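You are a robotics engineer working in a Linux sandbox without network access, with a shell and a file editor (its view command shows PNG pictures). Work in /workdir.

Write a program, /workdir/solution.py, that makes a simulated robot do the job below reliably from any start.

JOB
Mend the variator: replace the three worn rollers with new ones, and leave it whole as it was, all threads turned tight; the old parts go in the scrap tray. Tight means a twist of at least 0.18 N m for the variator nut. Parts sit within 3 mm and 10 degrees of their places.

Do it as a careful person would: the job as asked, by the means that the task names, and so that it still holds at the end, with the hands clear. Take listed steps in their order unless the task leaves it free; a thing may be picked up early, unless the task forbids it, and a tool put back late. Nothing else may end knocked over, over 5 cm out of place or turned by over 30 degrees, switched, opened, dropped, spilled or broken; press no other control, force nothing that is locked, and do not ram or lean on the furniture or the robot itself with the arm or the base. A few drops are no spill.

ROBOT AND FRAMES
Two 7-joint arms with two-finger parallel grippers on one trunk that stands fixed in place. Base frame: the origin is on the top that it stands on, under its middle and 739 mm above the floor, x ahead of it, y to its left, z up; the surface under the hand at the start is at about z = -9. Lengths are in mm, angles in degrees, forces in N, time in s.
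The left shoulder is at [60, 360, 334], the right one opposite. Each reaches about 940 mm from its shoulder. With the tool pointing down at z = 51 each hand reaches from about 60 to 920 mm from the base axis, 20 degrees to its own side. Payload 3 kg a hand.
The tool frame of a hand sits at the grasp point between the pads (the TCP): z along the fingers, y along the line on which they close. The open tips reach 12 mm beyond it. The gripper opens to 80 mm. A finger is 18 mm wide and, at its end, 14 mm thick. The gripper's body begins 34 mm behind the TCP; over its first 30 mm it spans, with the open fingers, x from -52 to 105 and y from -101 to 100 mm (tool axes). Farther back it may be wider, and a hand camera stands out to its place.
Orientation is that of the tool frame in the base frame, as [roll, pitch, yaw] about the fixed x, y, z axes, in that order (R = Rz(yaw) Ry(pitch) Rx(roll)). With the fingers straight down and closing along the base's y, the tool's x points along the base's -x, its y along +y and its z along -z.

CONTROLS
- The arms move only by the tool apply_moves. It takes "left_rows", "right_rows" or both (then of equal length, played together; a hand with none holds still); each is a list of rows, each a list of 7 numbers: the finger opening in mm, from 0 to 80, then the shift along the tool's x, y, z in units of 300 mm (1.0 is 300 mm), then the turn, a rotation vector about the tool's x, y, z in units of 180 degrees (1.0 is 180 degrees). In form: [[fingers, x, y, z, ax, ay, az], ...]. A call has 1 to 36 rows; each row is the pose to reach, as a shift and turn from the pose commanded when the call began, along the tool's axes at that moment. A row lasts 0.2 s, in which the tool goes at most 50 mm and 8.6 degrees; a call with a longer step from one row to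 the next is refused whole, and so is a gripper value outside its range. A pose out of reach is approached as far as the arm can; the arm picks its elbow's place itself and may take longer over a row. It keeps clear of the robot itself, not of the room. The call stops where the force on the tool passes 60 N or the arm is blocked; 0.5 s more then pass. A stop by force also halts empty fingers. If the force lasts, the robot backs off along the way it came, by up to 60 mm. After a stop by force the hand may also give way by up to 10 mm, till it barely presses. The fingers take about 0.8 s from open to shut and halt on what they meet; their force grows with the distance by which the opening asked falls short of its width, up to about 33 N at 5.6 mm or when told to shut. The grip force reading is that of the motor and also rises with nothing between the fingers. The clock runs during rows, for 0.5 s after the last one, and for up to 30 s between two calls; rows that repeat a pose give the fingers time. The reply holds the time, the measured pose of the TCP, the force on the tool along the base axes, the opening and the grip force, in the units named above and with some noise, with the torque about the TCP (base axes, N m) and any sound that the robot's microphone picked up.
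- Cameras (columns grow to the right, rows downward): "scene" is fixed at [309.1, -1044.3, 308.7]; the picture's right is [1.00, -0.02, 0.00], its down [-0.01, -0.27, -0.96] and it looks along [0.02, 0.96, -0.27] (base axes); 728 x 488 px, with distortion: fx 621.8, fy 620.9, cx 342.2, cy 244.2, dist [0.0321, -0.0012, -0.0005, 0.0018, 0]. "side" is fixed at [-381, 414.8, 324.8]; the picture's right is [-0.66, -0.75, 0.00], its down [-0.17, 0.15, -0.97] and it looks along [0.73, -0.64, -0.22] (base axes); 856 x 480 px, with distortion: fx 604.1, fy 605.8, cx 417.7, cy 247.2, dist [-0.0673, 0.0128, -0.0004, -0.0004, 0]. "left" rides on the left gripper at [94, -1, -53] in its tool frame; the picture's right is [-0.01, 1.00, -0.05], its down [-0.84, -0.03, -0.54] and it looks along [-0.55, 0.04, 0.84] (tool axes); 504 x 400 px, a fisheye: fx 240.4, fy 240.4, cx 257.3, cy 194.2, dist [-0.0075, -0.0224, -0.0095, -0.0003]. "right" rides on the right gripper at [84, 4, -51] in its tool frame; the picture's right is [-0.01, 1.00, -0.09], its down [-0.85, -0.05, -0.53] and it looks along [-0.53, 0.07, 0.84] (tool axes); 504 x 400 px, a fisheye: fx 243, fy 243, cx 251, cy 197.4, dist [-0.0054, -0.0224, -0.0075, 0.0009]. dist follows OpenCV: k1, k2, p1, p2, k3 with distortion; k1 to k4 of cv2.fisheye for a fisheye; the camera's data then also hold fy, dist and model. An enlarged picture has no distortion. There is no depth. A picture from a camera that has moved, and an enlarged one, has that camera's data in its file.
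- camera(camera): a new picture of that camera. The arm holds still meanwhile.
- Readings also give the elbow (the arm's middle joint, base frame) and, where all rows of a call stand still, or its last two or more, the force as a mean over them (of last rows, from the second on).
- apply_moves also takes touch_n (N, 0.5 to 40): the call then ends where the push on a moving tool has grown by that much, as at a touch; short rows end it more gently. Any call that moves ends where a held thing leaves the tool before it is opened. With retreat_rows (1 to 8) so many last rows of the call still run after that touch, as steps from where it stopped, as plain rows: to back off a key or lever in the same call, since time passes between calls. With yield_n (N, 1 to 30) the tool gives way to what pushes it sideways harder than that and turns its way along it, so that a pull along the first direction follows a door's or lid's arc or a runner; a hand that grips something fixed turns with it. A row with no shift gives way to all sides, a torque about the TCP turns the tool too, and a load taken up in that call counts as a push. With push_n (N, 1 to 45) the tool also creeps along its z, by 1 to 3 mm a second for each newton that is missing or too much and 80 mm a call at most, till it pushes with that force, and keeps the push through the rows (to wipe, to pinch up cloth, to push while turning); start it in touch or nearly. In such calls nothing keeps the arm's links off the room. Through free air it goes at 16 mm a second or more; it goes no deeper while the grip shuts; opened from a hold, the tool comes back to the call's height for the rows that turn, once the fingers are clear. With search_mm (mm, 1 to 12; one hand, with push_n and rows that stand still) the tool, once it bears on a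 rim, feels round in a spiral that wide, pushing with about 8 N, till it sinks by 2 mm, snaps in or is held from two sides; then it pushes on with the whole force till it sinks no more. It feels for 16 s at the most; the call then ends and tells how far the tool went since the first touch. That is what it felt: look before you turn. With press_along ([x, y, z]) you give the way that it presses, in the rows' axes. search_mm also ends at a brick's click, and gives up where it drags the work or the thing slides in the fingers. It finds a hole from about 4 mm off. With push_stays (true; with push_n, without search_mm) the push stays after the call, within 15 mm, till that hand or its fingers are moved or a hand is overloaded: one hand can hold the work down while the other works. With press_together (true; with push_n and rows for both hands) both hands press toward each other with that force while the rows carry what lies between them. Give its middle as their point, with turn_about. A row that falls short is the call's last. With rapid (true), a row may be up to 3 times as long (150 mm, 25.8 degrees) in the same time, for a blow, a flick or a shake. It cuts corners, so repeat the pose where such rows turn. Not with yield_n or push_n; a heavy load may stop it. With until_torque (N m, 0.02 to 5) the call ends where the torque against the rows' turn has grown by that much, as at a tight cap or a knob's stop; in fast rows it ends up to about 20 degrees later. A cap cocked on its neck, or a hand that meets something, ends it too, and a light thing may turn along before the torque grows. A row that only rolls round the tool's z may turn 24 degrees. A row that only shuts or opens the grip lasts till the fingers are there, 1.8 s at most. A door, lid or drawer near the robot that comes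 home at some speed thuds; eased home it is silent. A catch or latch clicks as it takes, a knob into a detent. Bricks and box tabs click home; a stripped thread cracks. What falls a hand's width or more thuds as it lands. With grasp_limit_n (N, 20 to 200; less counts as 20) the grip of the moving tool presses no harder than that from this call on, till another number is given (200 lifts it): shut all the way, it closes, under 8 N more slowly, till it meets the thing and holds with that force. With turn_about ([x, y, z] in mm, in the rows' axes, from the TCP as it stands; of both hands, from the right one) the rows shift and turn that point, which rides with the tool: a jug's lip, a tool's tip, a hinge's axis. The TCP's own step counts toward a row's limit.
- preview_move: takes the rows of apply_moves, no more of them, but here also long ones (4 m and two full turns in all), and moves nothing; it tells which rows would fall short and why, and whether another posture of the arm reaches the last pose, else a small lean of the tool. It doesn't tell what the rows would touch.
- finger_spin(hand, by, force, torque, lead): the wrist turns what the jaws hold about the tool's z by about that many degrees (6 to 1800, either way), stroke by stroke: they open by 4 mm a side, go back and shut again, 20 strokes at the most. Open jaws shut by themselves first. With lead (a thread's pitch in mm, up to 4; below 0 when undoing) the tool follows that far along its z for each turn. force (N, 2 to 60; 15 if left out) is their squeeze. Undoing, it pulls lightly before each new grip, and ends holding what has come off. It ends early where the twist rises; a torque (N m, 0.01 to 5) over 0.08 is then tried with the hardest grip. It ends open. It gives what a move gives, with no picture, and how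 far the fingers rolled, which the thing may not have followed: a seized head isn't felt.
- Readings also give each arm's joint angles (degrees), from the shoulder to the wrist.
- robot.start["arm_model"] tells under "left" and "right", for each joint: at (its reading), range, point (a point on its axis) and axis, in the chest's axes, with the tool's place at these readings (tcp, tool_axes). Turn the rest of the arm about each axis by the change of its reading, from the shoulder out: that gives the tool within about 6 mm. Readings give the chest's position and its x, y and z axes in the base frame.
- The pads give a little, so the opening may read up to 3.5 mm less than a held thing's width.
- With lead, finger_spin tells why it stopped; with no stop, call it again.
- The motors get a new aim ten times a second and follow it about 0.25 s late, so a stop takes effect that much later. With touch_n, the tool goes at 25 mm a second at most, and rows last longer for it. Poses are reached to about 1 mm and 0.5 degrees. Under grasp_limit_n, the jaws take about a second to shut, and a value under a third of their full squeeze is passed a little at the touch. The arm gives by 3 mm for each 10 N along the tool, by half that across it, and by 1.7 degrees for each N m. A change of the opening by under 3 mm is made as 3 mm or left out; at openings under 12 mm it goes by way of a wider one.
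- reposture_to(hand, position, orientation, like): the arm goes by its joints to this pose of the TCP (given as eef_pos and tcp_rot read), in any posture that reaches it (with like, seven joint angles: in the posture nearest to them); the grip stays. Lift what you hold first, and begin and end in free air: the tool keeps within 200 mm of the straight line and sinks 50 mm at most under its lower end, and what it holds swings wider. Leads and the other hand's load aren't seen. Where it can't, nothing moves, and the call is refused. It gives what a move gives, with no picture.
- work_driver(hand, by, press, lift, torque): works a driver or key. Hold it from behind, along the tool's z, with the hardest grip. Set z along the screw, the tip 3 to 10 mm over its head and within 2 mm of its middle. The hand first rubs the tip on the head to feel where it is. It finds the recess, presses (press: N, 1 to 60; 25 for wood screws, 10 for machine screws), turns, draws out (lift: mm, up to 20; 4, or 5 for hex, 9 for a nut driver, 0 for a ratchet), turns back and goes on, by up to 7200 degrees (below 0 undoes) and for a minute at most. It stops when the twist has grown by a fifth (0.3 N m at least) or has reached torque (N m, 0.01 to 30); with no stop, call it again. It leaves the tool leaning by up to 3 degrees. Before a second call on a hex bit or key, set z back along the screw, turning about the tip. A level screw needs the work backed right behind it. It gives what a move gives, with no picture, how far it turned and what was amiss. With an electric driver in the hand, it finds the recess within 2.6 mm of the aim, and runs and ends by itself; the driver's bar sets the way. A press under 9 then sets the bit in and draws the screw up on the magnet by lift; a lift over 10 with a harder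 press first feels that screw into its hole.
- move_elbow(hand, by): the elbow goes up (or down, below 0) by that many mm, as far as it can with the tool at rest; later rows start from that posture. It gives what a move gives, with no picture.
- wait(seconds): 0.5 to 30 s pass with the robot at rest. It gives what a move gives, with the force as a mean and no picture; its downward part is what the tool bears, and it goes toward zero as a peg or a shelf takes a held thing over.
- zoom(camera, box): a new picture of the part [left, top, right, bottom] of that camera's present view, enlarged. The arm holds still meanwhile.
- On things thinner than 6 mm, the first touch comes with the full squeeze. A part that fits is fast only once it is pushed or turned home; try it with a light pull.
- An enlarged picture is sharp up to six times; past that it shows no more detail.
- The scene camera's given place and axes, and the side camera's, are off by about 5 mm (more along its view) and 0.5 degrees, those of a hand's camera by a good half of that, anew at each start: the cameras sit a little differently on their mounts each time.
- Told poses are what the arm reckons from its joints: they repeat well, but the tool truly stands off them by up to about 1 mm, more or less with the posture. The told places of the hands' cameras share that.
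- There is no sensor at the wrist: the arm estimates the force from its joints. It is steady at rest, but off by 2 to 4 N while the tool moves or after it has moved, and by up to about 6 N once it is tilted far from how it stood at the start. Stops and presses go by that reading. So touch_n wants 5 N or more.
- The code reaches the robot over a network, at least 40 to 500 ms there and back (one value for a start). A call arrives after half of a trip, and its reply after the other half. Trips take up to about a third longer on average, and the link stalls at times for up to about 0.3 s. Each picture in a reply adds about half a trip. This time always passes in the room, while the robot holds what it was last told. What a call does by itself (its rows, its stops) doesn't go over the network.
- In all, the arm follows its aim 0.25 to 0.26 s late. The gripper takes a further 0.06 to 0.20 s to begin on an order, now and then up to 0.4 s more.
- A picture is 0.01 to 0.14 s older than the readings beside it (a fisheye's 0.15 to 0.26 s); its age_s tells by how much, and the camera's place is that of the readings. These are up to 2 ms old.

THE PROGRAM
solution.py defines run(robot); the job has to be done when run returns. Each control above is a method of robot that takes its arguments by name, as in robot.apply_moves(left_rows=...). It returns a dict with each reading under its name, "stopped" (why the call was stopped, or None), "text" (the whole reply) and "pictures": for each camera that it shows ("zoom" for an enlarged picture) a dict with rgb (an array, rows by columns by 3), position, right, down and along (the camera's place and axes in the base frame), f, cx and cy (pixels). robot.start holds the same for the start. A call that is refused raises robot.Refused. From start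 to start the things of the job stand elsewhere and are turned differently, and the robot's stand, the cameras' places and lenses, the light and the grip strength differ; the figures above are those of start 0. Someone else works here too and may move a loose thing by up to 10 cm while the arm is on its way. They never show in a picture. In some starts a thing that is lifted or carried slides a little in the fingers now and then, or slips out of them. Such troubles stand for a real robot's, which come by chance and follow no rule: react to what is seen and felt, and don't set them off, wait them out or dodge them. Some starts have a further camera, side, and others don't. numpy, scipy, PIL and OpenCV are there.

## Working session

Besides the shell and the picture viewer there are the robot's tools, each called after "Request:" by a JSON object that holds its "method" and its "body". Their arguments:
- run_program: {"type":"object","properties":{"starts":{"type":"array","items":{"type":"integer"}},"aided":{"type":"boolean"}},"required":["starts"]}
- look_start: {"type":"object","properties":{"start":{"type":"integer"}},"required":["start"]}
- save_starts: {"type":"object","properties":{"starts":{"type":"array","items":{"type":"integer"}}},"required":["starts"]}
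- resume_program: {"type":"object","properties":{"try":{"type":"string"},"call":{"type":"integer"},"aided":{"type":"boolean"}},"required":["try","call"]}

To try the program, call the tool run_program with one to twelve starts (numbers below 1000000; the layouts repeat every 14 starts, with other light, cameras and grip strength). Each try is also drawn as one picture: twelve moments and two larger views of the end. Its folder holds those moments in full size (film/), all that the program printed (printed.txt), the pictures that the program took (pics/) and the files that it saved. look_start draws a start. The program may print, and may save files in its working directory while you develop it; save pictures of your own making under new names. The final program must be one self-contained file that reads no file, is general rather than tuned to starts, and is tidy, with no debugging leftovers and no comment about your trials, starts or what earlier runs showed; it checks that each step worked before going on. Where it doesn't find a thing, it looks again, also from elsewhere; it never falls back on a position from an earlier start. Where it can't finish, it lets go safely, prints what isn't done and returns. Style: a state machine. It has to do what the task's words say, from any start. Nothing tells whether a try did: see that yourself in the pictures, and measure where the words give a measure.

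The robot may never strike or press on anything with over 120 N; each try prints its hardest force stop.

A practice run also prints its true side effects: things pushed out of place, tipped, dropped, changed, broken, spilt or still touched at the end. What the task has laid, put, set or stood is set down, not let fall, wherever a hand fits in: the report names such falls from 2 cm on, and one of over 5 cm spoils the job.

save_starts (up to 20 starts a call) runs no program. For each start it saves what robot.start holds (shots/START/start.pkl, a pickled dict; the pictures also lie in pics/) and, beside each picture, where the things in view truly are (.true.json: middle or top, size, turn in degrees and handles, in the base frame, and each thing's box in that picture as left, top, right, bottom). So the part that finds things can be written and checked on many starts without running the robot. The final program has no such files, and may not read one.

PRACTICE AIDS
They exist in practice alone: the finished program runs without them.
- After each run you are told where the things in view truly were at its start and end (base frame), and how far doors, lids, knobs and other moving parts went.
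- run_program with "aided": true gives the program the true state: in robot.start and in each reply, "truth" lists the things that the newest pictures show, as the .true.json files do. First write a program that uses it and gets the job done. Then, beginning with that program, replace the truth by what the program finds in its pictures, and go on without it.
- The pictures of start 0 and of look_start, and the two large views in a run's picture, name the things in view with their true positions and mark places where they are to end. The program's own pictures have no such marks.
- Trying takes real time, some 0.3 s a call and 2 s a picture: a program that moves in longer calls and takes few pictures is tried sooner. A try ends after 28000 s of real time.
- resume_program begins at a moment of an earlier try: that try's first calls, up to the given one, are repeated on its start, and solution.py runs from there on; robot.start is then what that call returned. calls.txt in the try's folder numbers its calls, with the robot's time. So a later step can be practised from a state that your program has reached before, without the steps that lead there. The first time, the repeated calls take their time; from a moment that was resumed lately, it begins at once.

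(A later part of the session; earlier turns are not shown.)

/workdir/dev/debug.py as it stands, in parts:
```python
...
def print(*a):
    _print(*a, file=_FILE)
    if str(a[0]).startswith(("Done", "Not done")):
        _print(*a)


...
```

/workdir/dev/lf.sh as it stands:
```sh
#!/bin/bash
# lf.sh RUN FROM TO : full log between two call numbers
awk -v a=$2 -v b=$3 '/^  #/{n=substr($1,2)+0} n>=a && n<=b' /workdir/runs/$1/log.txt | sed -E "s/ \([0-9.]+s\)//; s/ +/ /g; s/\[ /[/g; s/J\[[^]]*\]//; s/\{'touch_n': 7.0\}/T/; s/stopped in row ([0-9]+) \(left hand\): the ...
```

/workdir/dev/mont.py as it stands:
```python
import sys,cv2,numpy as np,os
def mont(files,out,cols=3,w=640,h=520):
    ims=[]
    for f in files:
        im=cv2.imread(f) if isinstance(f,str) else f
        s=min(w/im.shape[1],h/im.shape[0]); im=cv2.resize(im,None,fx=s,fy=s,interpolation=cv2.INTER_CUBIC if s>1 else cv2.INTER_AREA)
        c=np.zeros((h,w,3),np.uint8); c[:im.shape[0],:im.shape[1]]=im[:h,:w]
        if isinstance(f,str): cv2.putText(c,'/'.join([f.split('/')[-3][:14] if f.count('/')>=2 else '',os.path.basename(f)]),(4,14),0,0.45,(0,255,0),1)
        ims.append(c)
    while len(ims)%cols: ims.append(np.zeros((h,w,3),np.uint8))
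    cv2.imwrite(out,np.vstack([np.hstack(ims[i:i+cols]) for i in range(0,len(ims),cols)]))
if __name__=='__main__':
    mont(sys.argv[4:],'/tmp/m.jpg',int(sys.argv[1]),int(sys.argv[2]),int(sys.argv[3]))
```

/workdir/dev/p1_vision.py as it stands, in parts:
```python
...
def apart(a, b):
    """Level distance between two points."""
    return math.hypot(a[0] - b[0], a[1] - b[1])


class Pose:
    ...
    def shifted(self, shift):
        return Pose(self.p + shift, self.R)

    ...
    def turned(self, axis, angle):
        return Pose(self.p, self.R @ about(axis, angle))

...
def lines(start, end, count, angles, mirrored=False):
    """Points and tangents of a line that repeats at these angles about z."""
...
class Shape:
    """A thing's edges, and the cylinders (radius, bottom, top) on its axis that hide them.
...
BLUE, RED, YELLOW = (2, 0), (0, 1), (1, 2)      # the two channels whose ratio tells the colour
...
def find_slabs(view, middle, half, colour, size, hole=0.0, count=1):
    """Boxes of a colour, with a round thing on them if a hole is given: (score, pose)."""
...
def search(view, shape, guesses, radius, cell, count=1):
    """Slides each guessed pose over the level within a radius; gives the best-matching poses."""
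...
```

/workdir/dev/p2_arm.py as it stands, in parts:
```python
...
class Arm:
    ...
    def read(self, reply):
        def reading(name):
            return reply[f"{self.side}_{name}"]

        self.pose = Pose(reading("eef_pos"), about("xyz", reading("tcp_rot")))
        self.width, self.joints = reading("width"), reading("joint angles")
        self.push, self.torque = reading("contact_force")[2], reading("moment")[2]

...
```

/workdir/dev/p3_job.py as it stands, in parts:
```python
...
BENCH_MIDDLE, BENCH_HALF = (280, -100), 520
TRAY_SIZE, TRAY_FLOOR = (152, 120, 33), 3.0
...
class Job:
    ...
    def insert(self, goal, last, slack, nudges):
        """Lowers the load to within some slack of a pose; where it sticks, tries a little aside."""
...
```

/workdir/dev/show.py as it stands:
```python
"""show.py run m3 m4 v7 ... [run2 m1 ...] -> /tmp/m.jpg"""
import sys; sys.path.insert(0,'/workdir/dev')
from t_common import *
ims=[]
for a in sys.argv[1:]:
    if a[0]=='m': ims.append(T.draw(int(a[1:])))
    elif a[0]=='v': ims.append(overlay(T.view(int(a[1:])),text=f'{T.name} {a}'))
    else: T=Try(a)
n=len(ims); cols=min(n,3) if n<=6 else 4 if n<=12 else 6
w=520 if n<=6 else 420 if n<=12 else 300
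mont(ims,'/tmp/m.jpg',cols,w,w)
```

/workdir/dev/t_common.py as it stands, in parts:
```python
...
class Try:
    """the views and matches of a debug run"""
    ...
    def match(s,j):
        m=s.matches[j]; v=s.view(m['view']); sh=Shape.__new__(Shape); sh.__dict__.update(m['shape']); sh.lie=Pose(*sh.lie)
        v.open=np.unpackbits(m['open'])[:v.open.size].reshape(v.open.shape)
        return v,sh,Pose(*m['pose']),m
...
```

```bash
cd /workdir && sed -n 160,184p runs/018_start0/log.txt | sed -E 's/ +/ /g; s/F\[[^]]*\]//' | cut -c1-200; for s in 2 3 11 12; do echo; awk '/^SCRAP$/{c++} c>=1' runs/018_start$s/log.txt | head -12 | sed -E 's/ +/ /g; s/F\[[^]]*\]//' | cut -c1-200; done
```

```text
 #160 v24 m27 inspect<run score 0.64 at [ 242.2 -152.3 26.3] off [ 0.2 -0.6 0. ] yaw -50.8 tilt 0.0 (0.1s)
 stuff [67.3 47.5 38.5] 0.2 0.0
 stuff [168.7 148.1 122.7] 0.01 -0.01
 #160 v24 m28 inspect<run score 0.71 at [229.6 -98.5 26.3] off [-0.1 0.3 -0. ] yaw 74.8 tilt 0.0 (0.1s)
 stuff [33.3 21.6 14.9] 0.25 0.11
 stuff [147.2 130.7 107.7] -0.01 -0.0
 #160 v24 m29 inspect<run score 0.69 at [ 189.6 -136. 26.3] off [-0.5 -0.2 0. ] yaw -167.6 tilt 0.0 (0.1s)
 stuff [49.4 35.2 28.1] 0.19 0.01
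FIND_TRAY
 #162 l apply18 t271.9 [370. -91.1 375.9] y-0.1 l32.9 w35.6  Mz0.26 J[89, 18, -49, 95, 33, 100, 36] 
 tray 0.91 [ 370. -460. -8.9] 78
EXTRACT
 #165 l apply15 t277.3 [ 249.1 -121.3 126.8] y12.9 l27.9 w35.6  Mz0.18 J[101, 24, -41, 125, 52, 58, 37] 
 #166 v26 m30 sight_variator<visit_seat score 0.77 at [ 221.1 -128.7 -9. ] off [ 0.5 0.1 -0.2] yaw -47.0 tilt 0.2 (0.2s)
 #167 l apply2 t279.2 [ 249. -121.4 126.4] y12.9 l27.9 w17.7  Mz0.2 J[101, 24, -40, 125, 52, 58, 37] 
 #168 l apply5 t280.9 [ 248.9 -122.6 70.2] y13.1 l28.1 w17.7  Mz0.2 J[97, 32, -35, 124, 59, 56, 32] 
 #169 l apply4 t282.4 [ 249.2 -122.2 64.6] y13.1 l28.1 w17.7  Mz0.15 J[98, 33, -36, 123, 60, 56, 31] {'touch_n': 7.0} 
 #170 l apply4 t283.8 [ 249.9 -121.9 59.2] y13.1 l28.1 w17.7  Mz0.03 J[97, 34, -36, 123, 61, 56, 30] {'touch_n': 7.0} 
 #171 l apply4 t285.3 [ 249.6 -121.6 54.1] y12.6 l28.1 w17.7  Mz0.01 J[97, 34, -35, 123, 61, 56, 30] {'touch_n': 7.0} 
 #172 l apply2 t286.6 [ 249.7 -121.7 54.3] y12.6 l28.1 w13.3  Mz0.0 J[97, 34, -35, 123, 61, 56, 30] 
 #173 l apply6 t288.4 [ 249.3 -122.2 84.6] y12.6 l28.1 w13.3  Mz-0.09 J[98, 30, -37, 124, 57, 57, 33] 
SCRAP
 #174 l apply6 t290.3 [ 299.6 -122.4 190.4] y12.8 l28.0 w13.3  Mz0.01 J[98, 21, -44, 119, 44, 67, 41] 
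 #175 reposture_to REFUSED it found no way there; nothing moved
 #176 l repos0 t293.9 [ 355.2 -160.4 190.1] y110.8 l36.0 w13.3  Mz0.0 J[41, 18, 28, 131, 64, -7, 110] 

SCRAP
 #189 preview: row 2, 3, 4, 5 (row 2: the arm would meet the other arm; short by 31.0 mm and 22.0 degrees; another
 #190 l apply7 t340.4 [ 369.5 -159.7 189.2] y-79.9 l27.8 w13.0  Mz-0.01 J[88, 40, -34, 87, 10, 85, -27] 
 #191 l repos0 t345.7 [ 357.4 -159.8 190.3] y110.4 l36.0 w13.0  Mz-0.11 J[30, 18, 27, 138, -8, -9, -187] 
 #193 l apply13 t349.4 [ 357.2 -461.4 127.7] y110.4 l36.1 w13.0  Mz0.14 J[68, 64, 2, 62, -6, 18, -176] 
 tray 0.66 [ 380. -500. -6.8] 90
 #195 l apply6 t352.2 [ 356.8 -461.5 65.2] y110.4 l35.7 w13.0  Mz-0.16 J[69, 72, 1, 55, -4, 17, -177] 
 #196 l apply30 t359.4 [ 357.5 -462.9 25.6] y110.4 l36.1 w13.0  Mz-0.09 J[69, 80, 2, 47, -5, 17, -177] {'touch_n': 7.0} stopped in row 30 (left hand): the force on the tool changed by as much as 
 #197 l apply2 t360.7 [ 357.1 -462.3 25.3] y110.4 l36.1 w19.9  Mz-0.09 J[69, 80, 2, 47, -5, 17, -177] 
 #198 l apply5 t362.4 [ 357.8 -462.1 75.4] y110.4 l36.1 w19.9  Mz0.02 J[69, 71, 2, 56, -6, 17, -176] 
EXTRACT
 #199 l apply14 t366.0 [ 357.8 -159. 189.4] y110.4 l36.2 w19.9  Mz-0.07 J[32, 18, 24, 138, -16, -10, -180] 

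SCRAP
 #189 l apply6 t352.7 [ 355.2 -160.1 190.3] y-59.4 l28.2 w13.8  Mz-0.16 J[86, 40, -33, 86, 17, 89, -10] 
 #190 l repos0 t357.3 [ 369.4 -159.7 189.8] y114.2 l25.1 w13.8  Mz-0.37 J[17, 20, 38, 130, -34, 11, -163] 
 #192 l apply11 t360.6 [ 395.4 -403.5 131.4] y113.7 l25.1 w13.8  Mz0.04 J[47, 61, 29, 68, -39, 34, -161] 
 tray 0.66 [ 382.5 -375. -3.1] 111
 #194 l apply6 t363.5 [ 393.7 -407.1 69.4] y113.7 l24.6 w13.8  Mz-0.03 J[49, 68, 27, 63, -40, 32, -161] 
 #195 l apply30 t370.4 [ 394.5 -407.6 29.4] y114.2 l25.3 w13.8  Mz0.03 J[50, 73, 25, 59, -41, 29, -160] {'touch_n': 7.0} 
 #196 l apply2 t372.2 [ 394.3 -407.6 29.3] y114.2 l25.3 w20.8  Mz-0.01 J[50, 73, 25, 59, -41, 29, -160] 
 #197 l apply5 t374.1 [ 394.3 -406.9 75.8] y114.2 l25.3 w20.8  Mz-0.21 J[49, 67, 27, 64, -41, 31, -160] 
EXTRACT
 #198 l apply12 t377.2 [ 370.2 -159.8 189.9] y114.1 l25.3 w20.8  Mz-0.05 J[14, 21, 41, 130, -38, 11, -160] 
 #199 l repos0 t383.9 [ 354.9 -126.8 190.2] y60.4 l27.9 w20.8  Mz0.0 J[27, 14, 28, 129, 37, 32, 84] 

SCRAP
 #175 l apply6 t342.0 [300.5 -83.4 190.1] y-18.0 l27.9 w13.0  Mz0.13 J[29, 18, 28, 118, 10, 68, 34] 
 #176 l repos0 t347.8 [ 355.9 -159.9 189.9] y112.9 l25.1 w13.0  Mz-0.01 J[16, 19, 40, 132, -36, 11, -162] 
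 #178 l apply10 t351.2 [ 353.4 -380.1 130.5] y112.6 l24.9 w13.0  Mz0.01 J[47, 53, 27, 82, -40, 28, -156] 
 tray 0.78 [ 352.5 -347.5 -5. ] 90
 #180 l apply6 t354.5 [ 353. -380.9 66.9] y112.6 l24.9 w13.0  Mz0.08 J[49, 60, 24, 78, -42, 24, -154] 
 #181 l apply30 t361.7 [ 353.5 -381.5 26.9] y112.6 l24.9 w13.0  Mz0.03 J[50, 65, 22, 75, -44, 22, -154] {'touch_n': 7.0} stopped in row 30 (left hand): the force on the tool changed by as much as 
 #182 l apply2 t363.2 [ 353.4 -381.4 26.7] y112.6 l25.3 w20.0  Mz0.01 J[50, 65, 22, 75, -44, 21, -153] 
 #183 l apply5 t365.1 [ 353.7 -381.5 77.2] y112.6 l25.3 w20.0  Mz0.03 J[48, 59, 24, 79, -43, 24, -154] 
EXTRACT
 #185 l apply16 t369.7 [254.5 -46.6 130.6] y101.8 l27.8 w20.0  Mz0.03 J[60, 10, -11, 156, -53, -18, -152] 
 #186 v29 m33 sight_variator<visit_seat score 0.81 at [258.6 -73.9 -5.4] off [-0.5 0.8 -0.4] yaw -78.2 tilt 0.1 (0.2s)

SCRAP
 #173 l apply5 t268.0 [309.2 -87.3 189.7] y3.0 l27.8 w12.5  Mz0.04 J[38, 14, 16, 123, 22, 62, 44] 
 #174 l repos0 t273.6 [ 338.7 -159.9 190.5] y111.1 l24.9 w12.5  Mz0.07 J[17, 18, 40, 134, -32, 10, -164] 
 #176 l apply9 t276.0 [ 339.3 -357.6 133. ] y111.1 l24.9 w12.5  Mz0.2 J[46, 48, 26, 90, -40, 24, -156] 
 tray 0.76 [ 322.5 -325. -1.6] 117
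 #178 l apply6 t278.4 [ 336.7 -356.3 70.4] y111.2 l25.3 w12.5  Mz0.2 J[48, 54, 22, 88, -44, 19, -152] 
 #179 l apply30 t285.3 [ 336. -355.9 30.1] y111.1 l24.8 w12.5  Mz0.21 J[50, 59, 20, 85, -45, 17, -151] {'touch_n': 7.0} stopped in row 30 (left hand): the force on the tool changed by as much as 
 #180 l apply2 t286.5 [ 336. -355.8 29.9] y111.1 l24.8 w19.5  Mz0.22 J[50, 59, 20, 85, -45, 17, -151] 
 #181 l apply5 t288.0 [ 336. -355.5 80.8] y111.1 l24.8 w19.5  Mz0.17 J[48, 53, 23, 88, -44, 20, -152] 
EXTRACT
 #182 l apply10 t290.6 [ 337. -159. 188.8] y111.1 l24.8 w19.5  Mz0.29 J[17, 18, 40, 134, -33, 10, -164] 
 #183 l repos0 t297.0 [300.1 -63.5 190. ] y63.2 l27.8 w19.5  Mz0.18 J[36, 0, 22, 144, 52, 30, 76] 
```

```bash
cd /workdir && grep -n "tray" runs/018_start3/log.txt | head -20; python3 - <<'E'
import sys; sys.path.insert(0,'/workdir/dev')
from t_common import *
T=Try('018_start3')
print([(i,v['call']) for i,v in enumerate(T.views) if v['picture'].get('model')=='fisheye'])
E
```

```text
186:  tray 0.68 [ 385.  -372.5   -3.1] 111
201:  tray 0.66 [ 382.5 -375.    -3.1] 111
222:  tray 0.61 [ 385.  -377.5   -3.1] 111
239:  tray 0.51 [ 387.5 -377.5   -3.1] 111
240:SCRAP: the scrap tray is not where it was
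248:  tray 0.69 [ 385.  -375.    -3.1] 111
253:  tray 0.5 [ 387.5 -377.5   -3.1] 111
254:SCRAP: the scrap tray is not where it was
262:  tray 0.69 [ 385.  -372.5   -3.1] 111
267:  tray 0.5 [ 387.5 -377.5   -3.1] 111
268:SCRAP: the scrap tray is not where it was
276:  tray 0.68 [ 385.  -375.    -3.1] 111
284:  tray 0.48 [ 387.5 -377.5   -3.1] 111
285:SCRAP: the scrap tray is not where it was
312:  tray 0.67 [ 385.  -372.5   -3.1] 111
334:  tray 0.49 [ 387.5 -377.5   -3.1] 111
335:SCRAP: the scrap tray is not where it was
351:Not done: the worn rollers are not all in the scrap tray; the new rollers are not all in their seats; not back on the shaft: plate, gear, washer, nut; the nut is not tightened.
[(0, 5), (11, 50), (26, 178), (28, 193), (30, 214), (32, 231), (33, 238), (34, 243), (35, 250), (36, 255), (37, 262), (38, 270), (40, 282), (42, 286), (44, 307)]
```

```bash
cd /workdir && python3 dev/show.py 018_start3 v26 v28 v30 v32 v38 v39
```

```text
(no output)
```

View /tmp/m.jpg

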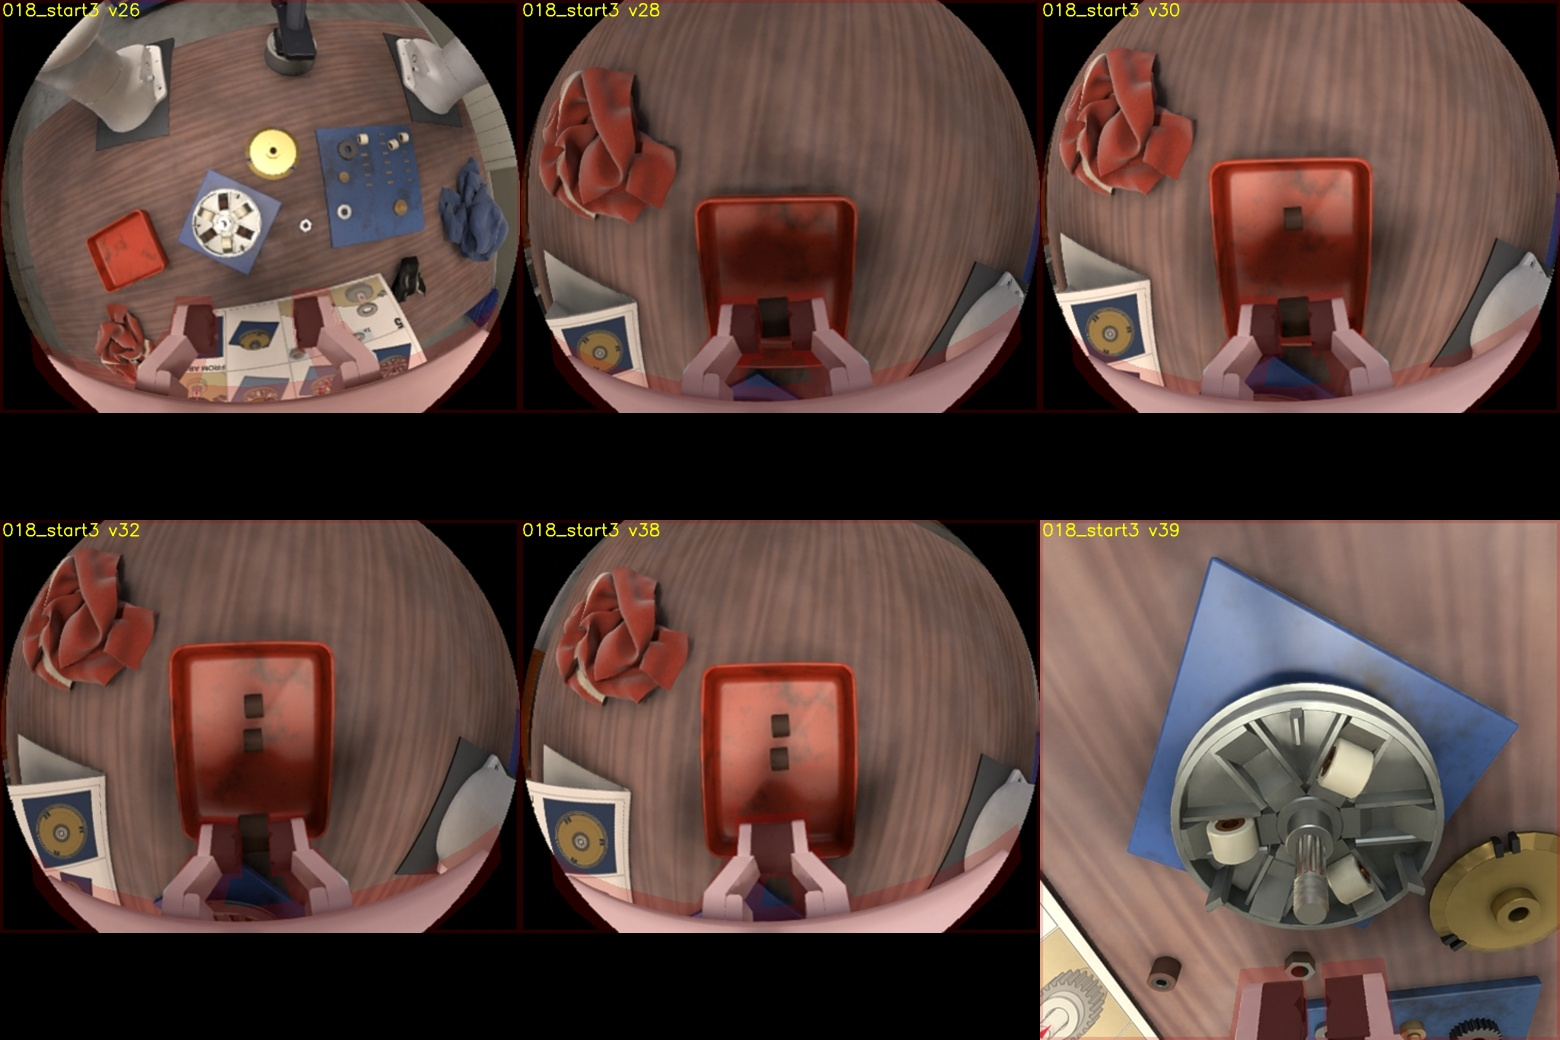

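```bash
cd /workdir && cat > /tmp/t_tray.py <<'E'
import sys; sys.path.insert(0,'/workdir/dev')
from t_common import *
RIM=Shape(1,[lines((76,-48,33),(76,48,33),20,(0,180)),lines((60,-64,33),(60,64,33),26,(90,270))])
for d in sorted(glob.glob('/workdir/runs/01[4-8]*')):
    try: T=Try(d)
    except Exception as e: continue
    for i,v in enumerate(T.views):
        if v['picture'].get('model')!='fisheye': continue
        tr=[t for t in v['truth'] if t['name']=='scrap tray']
        if not tr: continue
        view=T.view(i); out=[]
        for score,rough in find_slabs(view,(*BENCH_MIDDLE,-5),BENCH_HALF,RED,TRAY_SIZE,count=3):
            if score<0.2: continue
            guesses=[g.turned('z',t) for g in [rough.shifted((rough.p-view.camera.p)*k/100) for k in (0,-3,3,-6,6)] for t in (0,-2,2,-4,4)]
            s,p=match(view,RIM,guesses,14,(3,3,10,1,1,3),cell=0.8)
            out.append(f"{'T' if apart(rough.p,tr[0]['centre'])<30 else 'x'} {score:.2f}/{s:.2f}")
        print(T.name,i,int(view.camera.p[2]),out, tr[0].get('size') if i==0 else '')
E
python3 /tmp/t_tray.py 2>&1 | awk 'NR%2==0' | head -50
```

```text
  File "/tmp/t_tray.py", line 16, in <module>
                                       ~~~~~^^^^^^^^^^
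```

```bash
cd /workdir && python3 - <<'E'
import sys; sys.path.insert(0,'/workdir/dev')
from t_common import *
T=Try('018_start3')
for t in T.views[26]['truth']: print(t)
E
```

```text
{'name': 'variator pulley', 'centre': [340.0, -153.0, 44.0], 'size': [148.0, 148.0, 95.0], 'yaw': -120.0, 'tilt': 0, 'foot_top_z': [-4.0, 91.0]}
{'name': 'cream roller', 'centre': [324.0, -181.0, 42.0], 'size': [20.0, 20.0, 15.0], 'yaw': -120.0, 'tilt': 90, 'foot_top_z': [32.0, 52.0]}
{'name': 'cream roller', 'centre': [217.0, 185.0, 15.0], 'size': [20.0, 20.0, 15.0], 'yaw': -162.0, 'tilt': 90, 'foot_top_z': [6.0, 25.0]}
{'name': 'cream roller', 'centre': [372.0, -153.0, 42.0], 'size': [20.0, 20.0, 15.0], 'yaw': 0.0, 'tilt': 90, 'foot_top_z': [32.0, 52.0]}
{'name': 'cream roller', 'centre': [201.0, 215.0, 15.0], 'size': [20.0, 20.0, 15.0], 'yaw': -177.0, 'tilt': 90, 'foot_top_z': [6.0, 25.0]}
{'name': 'cream roller', 'centre': [323.0, -125.0, 42.0], 'size': [20.0, 20.0, 15.0], 'yaw': 120.0, 'tilt': 90, 'foot_top_z': [32.0, 52.0]}
{'name': 'cream roller', 'centre': [205.0, 116.0, 15.0], 'size': [20.0, 20.0, 15.0], 'yaw': -177.0, 'tilt': 90, 'foot_top_z': [6.0, 25.0]}
{'name': 'ramp plate', 'centre': [218.0, -59.0, 5.0], 'size': [104.0, 104.0, 17.0], 'yaw': -106.0, 'tilt': 0, 'foot_top_z': [-4.0, 13.0]}
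{'name': 'starter gear', 'centre': [224.0, 82.0, 10.0], 'size': [39.0, 39.0, 9.0], 'yaw': -97.0, 'tilt': 0, 'foot_top_z': [5.0, 14.0]}
{'name': 'thick washer', 'centre': [340.0, 63.0, 8.0], 'size': [28.0, 26.0, 5.0], 'yaw': -103.0, 'tilt': 0, 'foot_top_z': [5.0, 10.0]}
{'name': 'variator nut', 'centre': [358.0, -13.0, 1.0], 'size': [19.0, 22.0, 10.0], 'yaw': 140.0, 'tilt': 0, 'foot_top_z': [-4.0, 6.0]}
{'name': 'worn roller', 'centre': [356.0, -124.0, 42.0], 'size': [20.0, 20.0, 15.0], 'yaw': 60.0, 'tilt': 90, 'foot_top_z': [32.0, 52.0]}
{'name': 'worn roller', 'centre': [356.0, -181.0, 42.0], 'size': [20.0, 20.0, 15.0], 'yaw': -60.0, 'tilt': 90, 'foot_top_z': [32.0, 52.0]}
{'name': 'worn roller', 'centre': [307.0, -153.0, 42.0], 'size': [20.0, 20.0, 15.0], 'yaw': -180.0, 'tilt': 90, 'foot_top_z': [32.0, 52.0]}
{'name': 'scrap tray', 'top': [384.0, -371.0, 1.0], 'size': [155.0, 118.0], 'yaw': -70.0}
{'name': 'variator leaflet', 'centre': [592.0, -64.0, 131.0], 'size': [426.0, 195.0, 269.0], 'yaw': -84.0, 'tilt': 0, 'foot_top_z': [-4.0, 265.0]}
```

```bash
cd /workdir && sed -i "s/tr\[0\]\['centre'\]/tr[0]['top']/" /tmp/t_tray.py && python3 /tmp/t_tray.py 2>&1 | sed 's/_start//' | awk '{printf "%s | ", $0} NR%3==0{print ""}' | tr -d "[]'" | head -50
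```

```text
0141 0 470 T 0.72/0.98, x 0.22/0.31, x 0.21/0.25 150.0, 122.0 | 0141 9 469 T 0.74/0.98, x 0.22/0.45, x 0.22/0.28  | 0141 24 470 T 0.73/0.98, x 0.39/0.52, x 0.25/0.24  | 
0141 26 219 T 0.79/0.95, x 0.47/0.59, x 0.25/0.22  | 0141 27 220 T 0.65/0.95, x 0.49/0.65, x 0.26/0.30  | 0141 29 222 T 0.69/0.94, x 0.49/0.44, x 0.27/0.49  | 
0141 30 220 T 0.69/0.93, x 0.48/0.44, x 0.23/0.30  | 0141 32 221 T 0.69/0.98, x 0.47/0.43, x 0.25/0.44  | 0141 33 469 T 0.72/0.98, x 0.21/0.42, x 0.21/0.30  | 
01412 0 470 T 0.86/0.98, x 0.23/0.35, x 0.23/0.35 143.0, 118.0 | 01412 9 469 T 0.86/0.98, x 0.24/0.38, x 0.23/0.36  | 01412 24 469 T 0.86/0.98, x 0.28/0.47, x 0.27/0.07  | 
01412 26 216 T 0.81/0.98, x 0.46/0.41, x 0.36/0.39  | 01412 27 216 T 0.77/0.98, x 0.44/0.30, x 0.24/0.41  | 01412 29 215 T 0.72/0.98, x 0.46/0.37, x 0.24/0.28  | 
01412 31 215 T 0.63/0.92, x 0.47/0.61, x 0.34/0.44  | 01412 32 469 T 0.86/0.98, x 0.45/0.42, x 0.24/0.33  | 01412 33 214 T 0.62/0.93, x 0.47/0.66, x 0.33/0.45  | 
01412 34 469 T 0.86/0.98, x 0.45/0.45, x 0.24/0.33  | 01412 35 216 T 0.63/0.94, x 0.47/0.64, x 0.34/0.47  | 01412 36 469 T 0.86/0.97, x 0.46/0.42, x 0.24/0.35  | 
01412 37 215 T 0.62/0.93, x 0.47/0.66, x 0.33/0.46  | 01412 38 469 T 0.86/0.98, x 0.45/0.43, x 0.24/0.35  | 01412 39 215 T 0.64/0.93, x 0.47/0.67, x 0.35/0.50  | 
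01412 40 469 T 0.86/0.98, x 0.46/0.42, x 0.24/0.38  | 01412 41 214 T 0.61/0.93, x 0.48/0.66, x 0.33/0.44  | 01412 42 469 T 0.86/0.98, x 0.46/0.43, x 0.24/0.33  | 
01412 43 214 T 0.62/0.93, x 0.47/0.64, x 0.33/0.46  | 01412 44 469 T 0.86/0.97, x 0.45/0.42, x 0.24/0.38  | 01412 45 215 T 0.64/0.93, x 0.46/0.67, x 0.35/0.50  | 
01412 46 469 T 0.86/0.98, x 0.45/0.44, x 0.24/0.38  | 01412 47 214 T 0.63/0.92, x 0.47/0.66, x 0.34/0.46  | 01412 48 470 T 0.86/0.98, x 0.45/0.42, x 0.24/0.36  | 
01412 49 214 T 0.62/0.93, x 0.47/0.66, x 0.33/0.47  | 01412 50 470 T 0.86/0.98, x 0.45/0.44, x 0.24/0.37  | 01412 51 215 T 0.62/0.94, x 0.47/0.64, x 0.32/0.45  | 
01412 52 470 T 0.86/0.98, x 0.45/0.43, x 0.24/0.33  | 01412 53 214 T 0.63/0.93, x 0.46/0.66, x 0.34/0.46  | 01412 54 469 T 0.86/0.97, x 0.45/0.41, x 0.24/0.32  | 
01412 55 214 T 0.64/0.93, x 0.45/0.68, x 0.35/0.50  | 01412 56 469 T 0.86/0.97, x 0.45/0.48, x 0.24/0.36  | 01412 57 215 T 0.63/0.89, x 0.45/0.49, x 0.35/0.50  | 
01412 58 469 T 0.86/0.98, x 0.45/0.43, x 0.25/0.32  | 01412 59 214 T 0.63/0.93, x 0.47/0.66, x 0.33/0.45  | 01412 60 470 T 0.86/0.97, x 0.45/0.44, x 0.24/0.35  | 
01412 61 215 T 0.62/0.93, x 0.47/0.64, x 0.33/0.45  | 01412 62 470 T 0.86/0.98, x 0.46/0.44, x 0.24/0.37  | 01412 63 214 T 0.62/0.92, x 0.48/0.64, x 0.33/0.46  | 
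01412 64 470 T 0.86/0.98, x 0.45/0.49, x 0.24/0.35  | 01412 65 216 T 0.64/0.94, x 0.47/0.66, x 0.35/0.49  | 01412 66 469 T 0.86/0.98, x 0.45/0.45, x 0.24/0.33  | 
01412 67 215 T 0.64/0.95, x 0.47/0.67, x 0.34/0.45  | 01412 68 469 T 0.86/0.98, x 0.45/0.41, x 0.24/0.35  | 01412 69 215 T 0.62/0.92, x 0.47/0.65, x 0.33/0.44  | 
01412 70 470 T 0.86/0.98, x 0.45/0.43, x 0.24/0.36  | 01412 71 214 T 0.65/0.94, x 0.45/0.70, x 0.36/0.49  | 01412 72 470 T 0.86/0.98, x 0.45/0.45, x 0.25/0.34  | 
01412 73 216 T 0.64/0.95, x 0.47/0.64, x 0.34/0.49  | 01412 74 469 T 0.86/0.98, x 0.45/0.45, x 0.24/0.31  | 01412 75 214 T 0.63/0.94, x 0.47/0.64, x 0.34/0.45  | 
01412 76 469 T 0.86/0.97, x 0.45/0.42, x 0.24/0.39  | 01412 77 214 T 0.62/0.93, x 0.47/0.68, x 0.33/0.44  | 01412 78 469 T 0.86/0.98, x 0.45/0.45, x 0.24/0.35  | 
01412 79 215 T 0.65/0.95, x 0.47/0.65, x 0.35/0.46  | 01412 80 470 T 0.86/0.98, x 0.45/0.44, x 0.25/0.29  | 01412 81 215 T 0.64/0.94, x 0.47/0.64, x 0.35/0.47  | 
01412 82 469 T 0.86/0.98, x 0.45/0.41, x 0.24/0.33  | 01412 83 214 T 0.65/0.94, x 0.45/0.67, x 0.36/0.48  | 01412 84 470 T 0.86/0.98, x 0.45/0.44, x 0.24/0.35  | 
01412 85 214 T 0.64/0.93, x 0.48/0.65, x 0.33/0.44  | 01412 86 469 T 0.86/0.98, x 0.45/0.47, x 0.24/0.34  | 01412 87 215 T 0.65/0.94, x 0.46/0.64, x 0.35/0.49  | 
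01412 88 469 T 0.86/0.98, x 0.45/0.40, x 0.24/0.34  | 01412 89 214 T 0.63/0.96, x 0.47/0.64, x 0.34/0.45  | 01412 90 469 T 0.86/0.98, x 0.45/0.43, x 0.25/0.32  | 
01412 91 214 T 0.63/0.92, x 0.47/0.65, x 0.33/0.49  | 01412 92 470 T 0.86/0.98, x 0.46/0.43, x 0.24/0.34  | 01412 93 215 T 0.63/0.95, x 0.47/0.66, x 0.34/0.43  | 
01412 94 469 T 0.86/0.97, x 0.45/0.44, x 0.24/0.37  | 01412 95 214 T 0.65/0.94, x 0.47/0.65, x 0.35/0.47  | 01412 96 469 T 0.86/0.98, x 0.45/0.44, x 0.24/0.35  | 
01412 97 215 T 0.63/0.95, x 0.47/0.65, x 0.33/0.46  | 01412 98 469 T 0.86/0.98, x 0.45/0.46, x 0.24/0.36  | 01412 99 216 T 0.65/0.94, x 0.47/0.63, x 0.36/0.48  | 
01412 100 470 T 0.86/0.98, x 0.45/0.46, x 0.24/0.34  | 01412 101 214 T 0.65/0.94, x 0.45/0.51, x 0.36/0.50  | 01412 102 470 T 0.86/0.98, x 0.45/0.43, x 0.24/0.36  | 
01412 103 215 T 0.65/0.95, x 0.47/0.65, x 0.35/0.48  | 01412 104 469 T 0.86/0.98, x 0.45/0.40, x 0.24/0.37  | 01412 105 215 T 0.63/0.95, x 0.47/0.65, x 0.32/0.44  | 
01412 106 469 T 0.86/0.98, x 0.45/0.41, x 0.24/0.34  | 01412 107 215 T 0.63/0.94, x 0.47/0.66, x 0.33/0.45  | 01412 108 470 T 0.86/0.98, x 0.45/0.40, x 0.24/0.36  | 
01412 109 215 T 0.64/0.94, x 0.47/0.62, x 0.34/0.43  | 0151 0 470 T 0.73/0.98, x 0.22/0.27, x 0.21/0.27 150.0, 122.0 | 0151 9 470 T 0.74/0.98, x 0.22/0.42, x 0.22/0.30  | 
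0151 24 470 T 0.73/0.98, x 0.46/0.37, x 0.22/0.43  | 0151 26 220 T 0.66/0.97, x 0.45/0.60, x 0.26/0.28  | 0151 28 212 T 0.72/0.97, x 0.47/0.47, x 0.23/0.32  | 
0151 30 211 T 0.68/0.94, x 0.45/0.63, x 0.27/0.28  | 0151 31 469 T 0.73/0.98, x 0.22/0.30, x 0.21/0.43  | 0151 76 430 T 0.69/0.95, x 0.21/0.27  | 
01511 0 469 T 0.75/0.98, x 0.31/0.33, x 0.29/0.33 155.0, 106.0 | 01511 11 470 T 0.76/0.98, x 0.29/0.33, x 0.28/0.34  | 01511 26 470 T 0.80/0.98, x 0.47/0.59, x 0.30/0.36  | 
01511 28 208 T 0.83/0.90, x 0.42/0.59, x 0.34/0.38  | 01511 30 208 T 0.70/0.92, x 0.42/0.63, x 0.27/0.33  | 01511 32 208 T 0.68/0.88, x 0.45/0.52, x 0.35/0.37  | 
01511 33 469 T 0.76/0.98, x 0.31/0.33, x 0.27/0.33  | 01512 0 470 T 0.85/0.98, x 0.23/0.34, x 0.23/0.33 143.0, 118.0 | 01512 9 470 T 0.86/0.98, x 0.24/0.32, x 0.24/0.33  | 
01512 24 470 T 0.86/0.98, x 0.47/0.42, x 0.31/0.39  | 01512 26 215 T 0.81/0.97, x 0.46/0.42, x 0.37/0.40  | 01512 28 215 T 0.68/0.98, x 0.46/0.50, x 0.25/0.30  | 
01512 30 215 T 0.65/0.94, x 0.47/0.65, x 0.35/0.49  | 01512 31 469 T 0.86/0.98, x 0.24/0.28, x 0.23/0.28  | 01512 54 470 T 0.86/0.98, x 0.24/0.34, x 0.23/0.34  | 
01512 97 429 T 0.90/0.96, x 0.23/0.36, x 0.22/0.33  | 01512 142 469 T 0.86/0.98, x 0.24/0.39, x 0.23/0.35  | 01512 185 430 T 0.89/0.96, x 0.22/0.34, x 0.21/0.41  | 
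01512 230 469 T 0.86/0.98, x 0.24/0.29, x 0.23/0.32  | 01512 275 430 T 0.89/0.95, x 0.23/0.31, x 0.22/0.36  | 01512 320 469 T 0.86/0.97, x 0.24/0.37, x 0.23/0.31  | 
01512 329 469 T 0.86/0.97, x 0.24/0.40, x 0.22/0.32  | 01512 372 429 T 0.90/0.96, x 0.24/0.36, x 0.21/0.35  | 01512 417 470 T 0.86/0.97, x 0.24/0.27, x 0.23/0.30  | 
01512 460 429 T 0.88/0.96, x 0.23/0.30, x 0.21/0.40  | 0152 0 470 T 0.87/0.98, x 0.48/0.65, x 0.36/0.41 145.0, 114.0 | 0152 4 469 T 0.87/0.98, x 0.48/0.63, x 0.36/0.37  | 
0152 7 469 T 0.88/0.98, x 0.47/0.65, x 0.37/0.39  | 0152 10 469 T 0.88/0.98, x 0.48/0.68, x 0.36/0.41  | 0152 13 469 T 0.87/0.98, x 0.48/0.67, x 0.36/0.33  | 
01611 0 469 T 0.75/0.98, x 0.31/0.33, x 0.30/0.35 155.0, 106.0 | 01611 11 470 T 0.75/0.98, x 0.29/0.36, x 0.28/0.35  | 01611 26 469 T 0.80/0.98, x 0.47/0.58, x 0.30/0.37  | 
01611 28 209 T 0.84/0.89, x 0.43/0.60, x 0.33/0.35  | 01611 30 210 T 0.70/0.91, x 0.41/0.62, x 0.29/0.24  | 01612 0 470 T 0.86/0.98, x 0.23/0.35, x 0.23/0.35 143.0, 118.0 | 
01612 9 469 T 0.86/0.98, x 0.24/0.36, x 0.23/0.35  | 01612 24 470 T 0.86/0.98, x 0.48/0.43, x 0.29/0.52  | 01612 26 214 T 0.82/0.98, x 0.47/0.43, x 0.37/0.36  | 
01612 28 214 T 0.68/0.96, x 0.46/0.63, x 0.23/0.36  | 01612 30 215 T 0.65/0.93, x 0.48/0.65, x 0.33/0.47  | 01612 31 470 T 0.86/0.98, x 0.24/0.27, x 0.23/0.32  | 
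0162 0 470 T 0.87/0.98, x 0.48/0.64, x 0.36/0.41 145.0, 114.0 | 0162 11 469 T 0.87/0.98, x 0.49/0.27, x 0.38/0.41  | 0162 26 470 T 0.87/0.98, x 0.52/0.20, x 0.37/0.38  | 
0162 28 236 T 0.82/0.96, x 0.42/0.39, x 0.34/0.28  | 0162 30 234 T 0.80/0.95, x 0.42/0.39, x 0.33/0.34  | 0162 32 234 T 0.81/0.95, x 0.42/0.28, x 0.39/0.22  | 
```

```bash
cd /workdir && python3 - <<'E'
import re,glob,numpy as np
rows=[]
for f in glob.glob('runs/01[4-8]*/log.txt'):
    L=open(f).read().split('\n'); st=''
    for i,l in enumerate(L):
        if re.match(r'^[A-Z_]+$',l): st=l
        m=re.match(r'\s+stuff \[(.*)\] (\S+) (\S+)',l)
        if m:
            c=[float(x) for x in m[1].split()]; sc=re.search(r'score (\S+) at \[(.*?)\]',L[i-1] if st!='INSPECT' else L[i+1])
            rows.append((st,f.split('/')[1],c,float(m[2]),float(m[3]),sc and float(sc[1]),sc and sc[2]))
import collections
for st in ('INSPECT','other'):
    R=[r for r in rows if (r[0]=='INSPECT')==(st=='INSPECT')]
    H=collections.Counter((round(r[3]/0.05),round(r[4]/0.05)) for r in R)
    print(st,len(R),'cols: red -0.15..0.5, rows yellow')
    for y in range(10,-8,-1):
        if any(H[(x,y)] for x in range(-4,11)): print(f"{y*0.05:5.2f}",' '.join(f"{H[(x,y)] or '.':>3}" for x in range(-3,11)))
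print([ (r[1],r[2],r[3],r[4],r[5]) for r in rows if r[0]!='INSPECT' and r[3]<=0.12 and r[4]>0.08][:8])
E
```

```text
INSPECT 188 cols: red -0.15..0.5, rows yellow
 0.35   .   .   .   .   .   .   .   .   .   .   .   1   .   .
 0.25   .   .   .   .   .   .   .   .   .   1   .   .   .   .
 0.20   .   .   .   .   1   .   .   .   .   8   .   1   .   .
 0.15   .   .   .   .   2   .   .   .   2   2   .   .   .   .
 0.10   .   .   1   6   9   .   .   1   5   1   .   .   .   .
 0.05   .   2   .  10   .   .   1   5   4   .   .   .   .   .
 0.00   1   .   2  77   .   .   .   4   3   .   .   .   .   .
-0.05   .   2   9  13   .   .   .   .   .   .   .   .   .   .
-0.10   .   1   4   1   .   .   .   .   .   .   .   .   .   .
-0.15   .   1   5   .   .   .   .   .   .   .   .   .   .   .
-0.20   .   2   .   .   .   .   .   .   .   .   .   .   .   .
other 272 cols: red -0.15..0.5, rows yellow
 0.30   .   .   .   .   .   .   .  15   .   .   .   .   .   .
 0.25   .   .   .   .   .   .   .   5   .   .   .   .   .   .
 0.20   .   .   .   .   1   .   7   1   .   1   6   .   .   .
 0.15   .   .   .   2   .   .   2   .   6   9   2   .   .   .
 0.10   .   1   4  10  13   1   .   .   2   6   .   .   .   .
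 0.05   .   1   4   4  24   1   .   .   .   .   .   .   .   .
 0.00   .   1   4  42  25   1   .   2   .   .   .   .   .   .
-0.05   .   1  10   8   6   .   .   .   .   .   .   .   .   .
-0.10   .   5  12   .   .   .   .   .   .   .   .   .   .   .
-0.15   1   .   7   2   1   .   .   .   .   .   .   .   .   .
-0.20   .   1   2   2   .   .   .   .   .   .   .   .   .   .
-0.25   .   1   .   .   .   .   .   .   .   .   .   .   .   .
-0.30   .   1   .   .   .   .   .   .   .   .   .   .   .   .
[('015_start12', [236.7, 207.7, 171.7], -0.0, 0.11, 0.9), ('015_start12', [247.7, 209.5, 170.8], 0.04, 0.12, 0.89), ('015_start12', [235.6, 200.1, 163.2], 0.03, 0.12, 0.93), ('015_start12', [221.4, 185.4, 152.8], 0.05, 0.11, 0.83), ('015_start12', [228.2, 191.1, 155.2], 0.02, 0.12, 0.8), ('015_start12', [204.4, 170.8, 137.6], 0.02, 0.13, 0.67), ('015_start12', [242.2, 202.4, 163.7], 0.02, 0.13, 0.73), ('015_start12', [230.9, 194.4, 160.3], 0.03, 0.1, 0.77)]
```

```bash
cd /workdir && dev/lf.sh 018_start11 235 378 | grep -E "lying|stuff|^[A-Z]" | cut -c1-120 | awk '/0\.[0-4][0-9] at/{next} {print}' | head -70
```

```text
 #246 v56 m57 lying<hunt 0.60 at [632.8 -61.5 -5. ] off [11.8 -10.9 0. ] yaw 2.7 tilt 0.0
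 stuff [137.9 116. 102.4] -0.04 -0.11
 #258 v68 m69 lying<hunt 0.66 at [-246.9 -367. -5. ] off [-4.8 -8.3 0. ] yaw 28.8 tilt 0.0
 stuff [16.7 13.4 10.4] -0.04 -0.04
FETCH
 #264 v70 m71 lying<fetch 0.82 at [217.1 182.3 3.6] off [0.5 -0. 0. ] yaw 5.4 tilt 0.0
 stuff [201. 163.3 131. ] -0.0 -0.02
SEAT_ROLLER
INSPECT
 stuff [176.7 142.9 115.1] -0.0 -0.02
 stuff [170.3 138.1 111.5] -0.0 -0.02
 stuff [127.9 103.8 78.3] -0.01 0.04
 stuff [52.3 44.8 39.4] -0.07 -0.11
 stuff [166.2 133.9 106.5] 0.0 -0.01
 stuff [67.3 56.4 50.3] -0.04 -0.13
 stuff [162.4 130.9 102.9] 0.0 0.0
FETCH
 #292 v75 m81 lying<fetch 0.77 at [212.6 228.8 3.6] off [0.4 -0.3 0. ] yaw 5.5 tilt 0.0
 stuff [176. 142.5 112.9] -0.0 -0.01
SEAT_ROLLER
INSPECT
 stuff [219.9 183.7 151.1] -0.03 -0.04
 stuff [183.4 148.9 118.4] -0.0 -0.01
 stuff [183.7 149.8 120.6] -0.01 -0.02
 stuff [139.5 112.7 85.8] -0.0 0.03
 stuff [140. 113.2 88.8] -0.0 0.0
 stuff [82.2 71.3 64.2] -0.07 -0.13
HUNT
 #327 v83 m93 lying<hunt 0.72 at [291.8 90.4 3.6] off [2.4 -2.4 0. ] yaw 1.7 tilt 0.0
 stuff [167. 117.1 77.5] 0.14 0.16
 #328 v84 m94 lying<hunt 0.89 at [200.8 137.8 3.6] off [3.1 -6.7 0. ] yaw 9.6 tilt 0.0
 stuff [231.6 209.2 184. ] -0.11 -0.11
 #329 v85 m95 lying<hunt 0.54 at [200.6 139.3 3.6] off [2.9 -5.2 -0. ] yaw 0.1 tilt 0.0
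 #346 v102 m112 lying<hunt 0.61 at [632.7 -61.6 -5. ] off [11.7 -8.7 -0. ] yaw 0.3 tilt 0.0
 stuff [135.8 113.9 97.7] -0.04 -0.08
 #360 v116 m126 lying<hunt 0.59 at [-247.7 -366.3 -5. ] off [-5.7 -7.6 0. ] yaw 28.0 tilt 0.0
 stuff [16.2 12.9 9.9] -0.03 -0.03
 #368 v122 m131 lying<hunt 0.85 at [291.6 94. 3.6] off [4.5 1.2 -0. ] yaw 1.0 tilt 0.0
 stuff [178.3 129. 91.4] 0.11 0.1
FETCH
FETCH: the new roller is not where it was
RECOVER
HUNT
```

```bash
cd /workdir && dev/lf.sh 018_start2 272 372 | grep -vE "preview|stuff" | cut -c1-130 | sed -E 's/ Mz[-0-9.]+//; s/ t[0-9.]+//' | grep -E "lying|STOP|^[A-Z]|load" 
```

```text
 #272 v65 m66 lying<hunt 0.35 at [622. -237.8 -6.8] off [4. 6.7 0. ] yaw -0.1 tilt 0.0
 #273 v66 m67 lying<hunt 0.41 at [53.4 -274.4 -6.8] off [-9.8 0.5 -0. ] yaw 18.3 tilt 0.0
 #274 v67 m68 lying<hunt 0.28 at [59.9 -275.9 -6.8] off [-3.3 -1.1 -0. ] yaw 0.1 tilt 0.0
 #275 v68 m69 lying<hunt 0.28 at [-116.6 -419.4 -6.8] off [-12. -11.7 0. ] yaw 36.0 tilt 0.0
 #276 v69 m70 lying<hunt 0.22 at [-102.5 -407.6 -6.8] off [2.2 0.1 -0. ] yaw -0.0 tilt 0.0
 #277 v70 m71 lying<hunt 0.45 at [436.7 -580.6 -6.8] off [7.5 -0.3 -0. ] yaw -75.1 tilt 0.0
 #278 v71 m72 lying<hunt 0.29 at [431.1 -585. -6.8] off [1.9 -4.8 -0. ] yaw 0.0 tilt 0.0
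FETCH
 #282 v72 m73 lying<fetch 0.79 at [248.2 65.7 1.7] off [-0.8 -0.3 0. ] yaw 6.6 tilt 0.0
 #287 a5 [246.2 65.7 34.1] y6.6 l27.8 w18.7 F[3.8 -1.5 1.5]  T STOP2
FETCH: the fingers met something beside the new roller
RECOVER
FETCH
 #293 v73 m74 lying<fetch 0.79 at [242.6 112.4 1.7] off [-0.9 0.1 0. ] yaw 6.8 tilt 0.0
SEAT_ROLLER
 #304 v75 m76 load<seat_roller 0.87 at [373.7 -229.1 103. ] off [-0.3 0.3 0.2] yaw -80.7 tilt 0.6
INSPECT
FETCH
 #318 v77 m82 lying<fetch 0.87 at [248. 66.1 1.8] off [-0.2 0.5 0. ] yaw 6.9 tilt 0.0
 #323 a5 [249.2 66. 33.6] y7.3 l37.8 w18.2 F[3.3 -0.9 2.9]  T STOP4
FETCH: the fingers met something beside the new roller
RECOVER
FETCH
 #330 v78 m83 lying<fetch 0.86 at [246.3 65. 1.8] off [-1.8 -1.1 0. ] yaw 7.1 tilt 0.0
 #335 a5 [253. 66.1 33.1] y-172.9 l9.9 w18.2 F[1.3 -0.4 1.8]  T STOP3
FETCH: the fingers met something beside the new roller
RECOVER
FETCH
 #341 v79 m84 lying<fetch 0.72 at [247. 64.6 1.8] off [0.7 -0.5 0. ] yaw 7.1 tilt 0.0
LAY_DOWN
 #352 a19 [194.8 -56.9 11.1] y-69.8 l0.1 w17.5 F[0.5 -0.9 1.9]  T STOP18
 #355 v80 m85 lying<lay_down 0.74 at [194.8 -56.8 -6.8] off [0.4 0.1 0. ] yaw 20.5 tilt 0.0
FETCH
 #359 v81 m86 lying<fetch 0.82 at [194.5 -56.8 -6.8] off [-0.3 -0. 0. ] yaw 20.3 tilt 0.0
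SEAT_ROLLER
 #370 v83 m88 load<seat_roller 0.81 at [365.1 -172.1 102.6] off [0.3 -1. -0.2] yaw -78.0 tilt 0.7
```

```bash
cd /workdir && python3 dev/show.py 018_start2 m73 m74 m83 018_start11 m93 m131 m71
```

```text
(no output)
```

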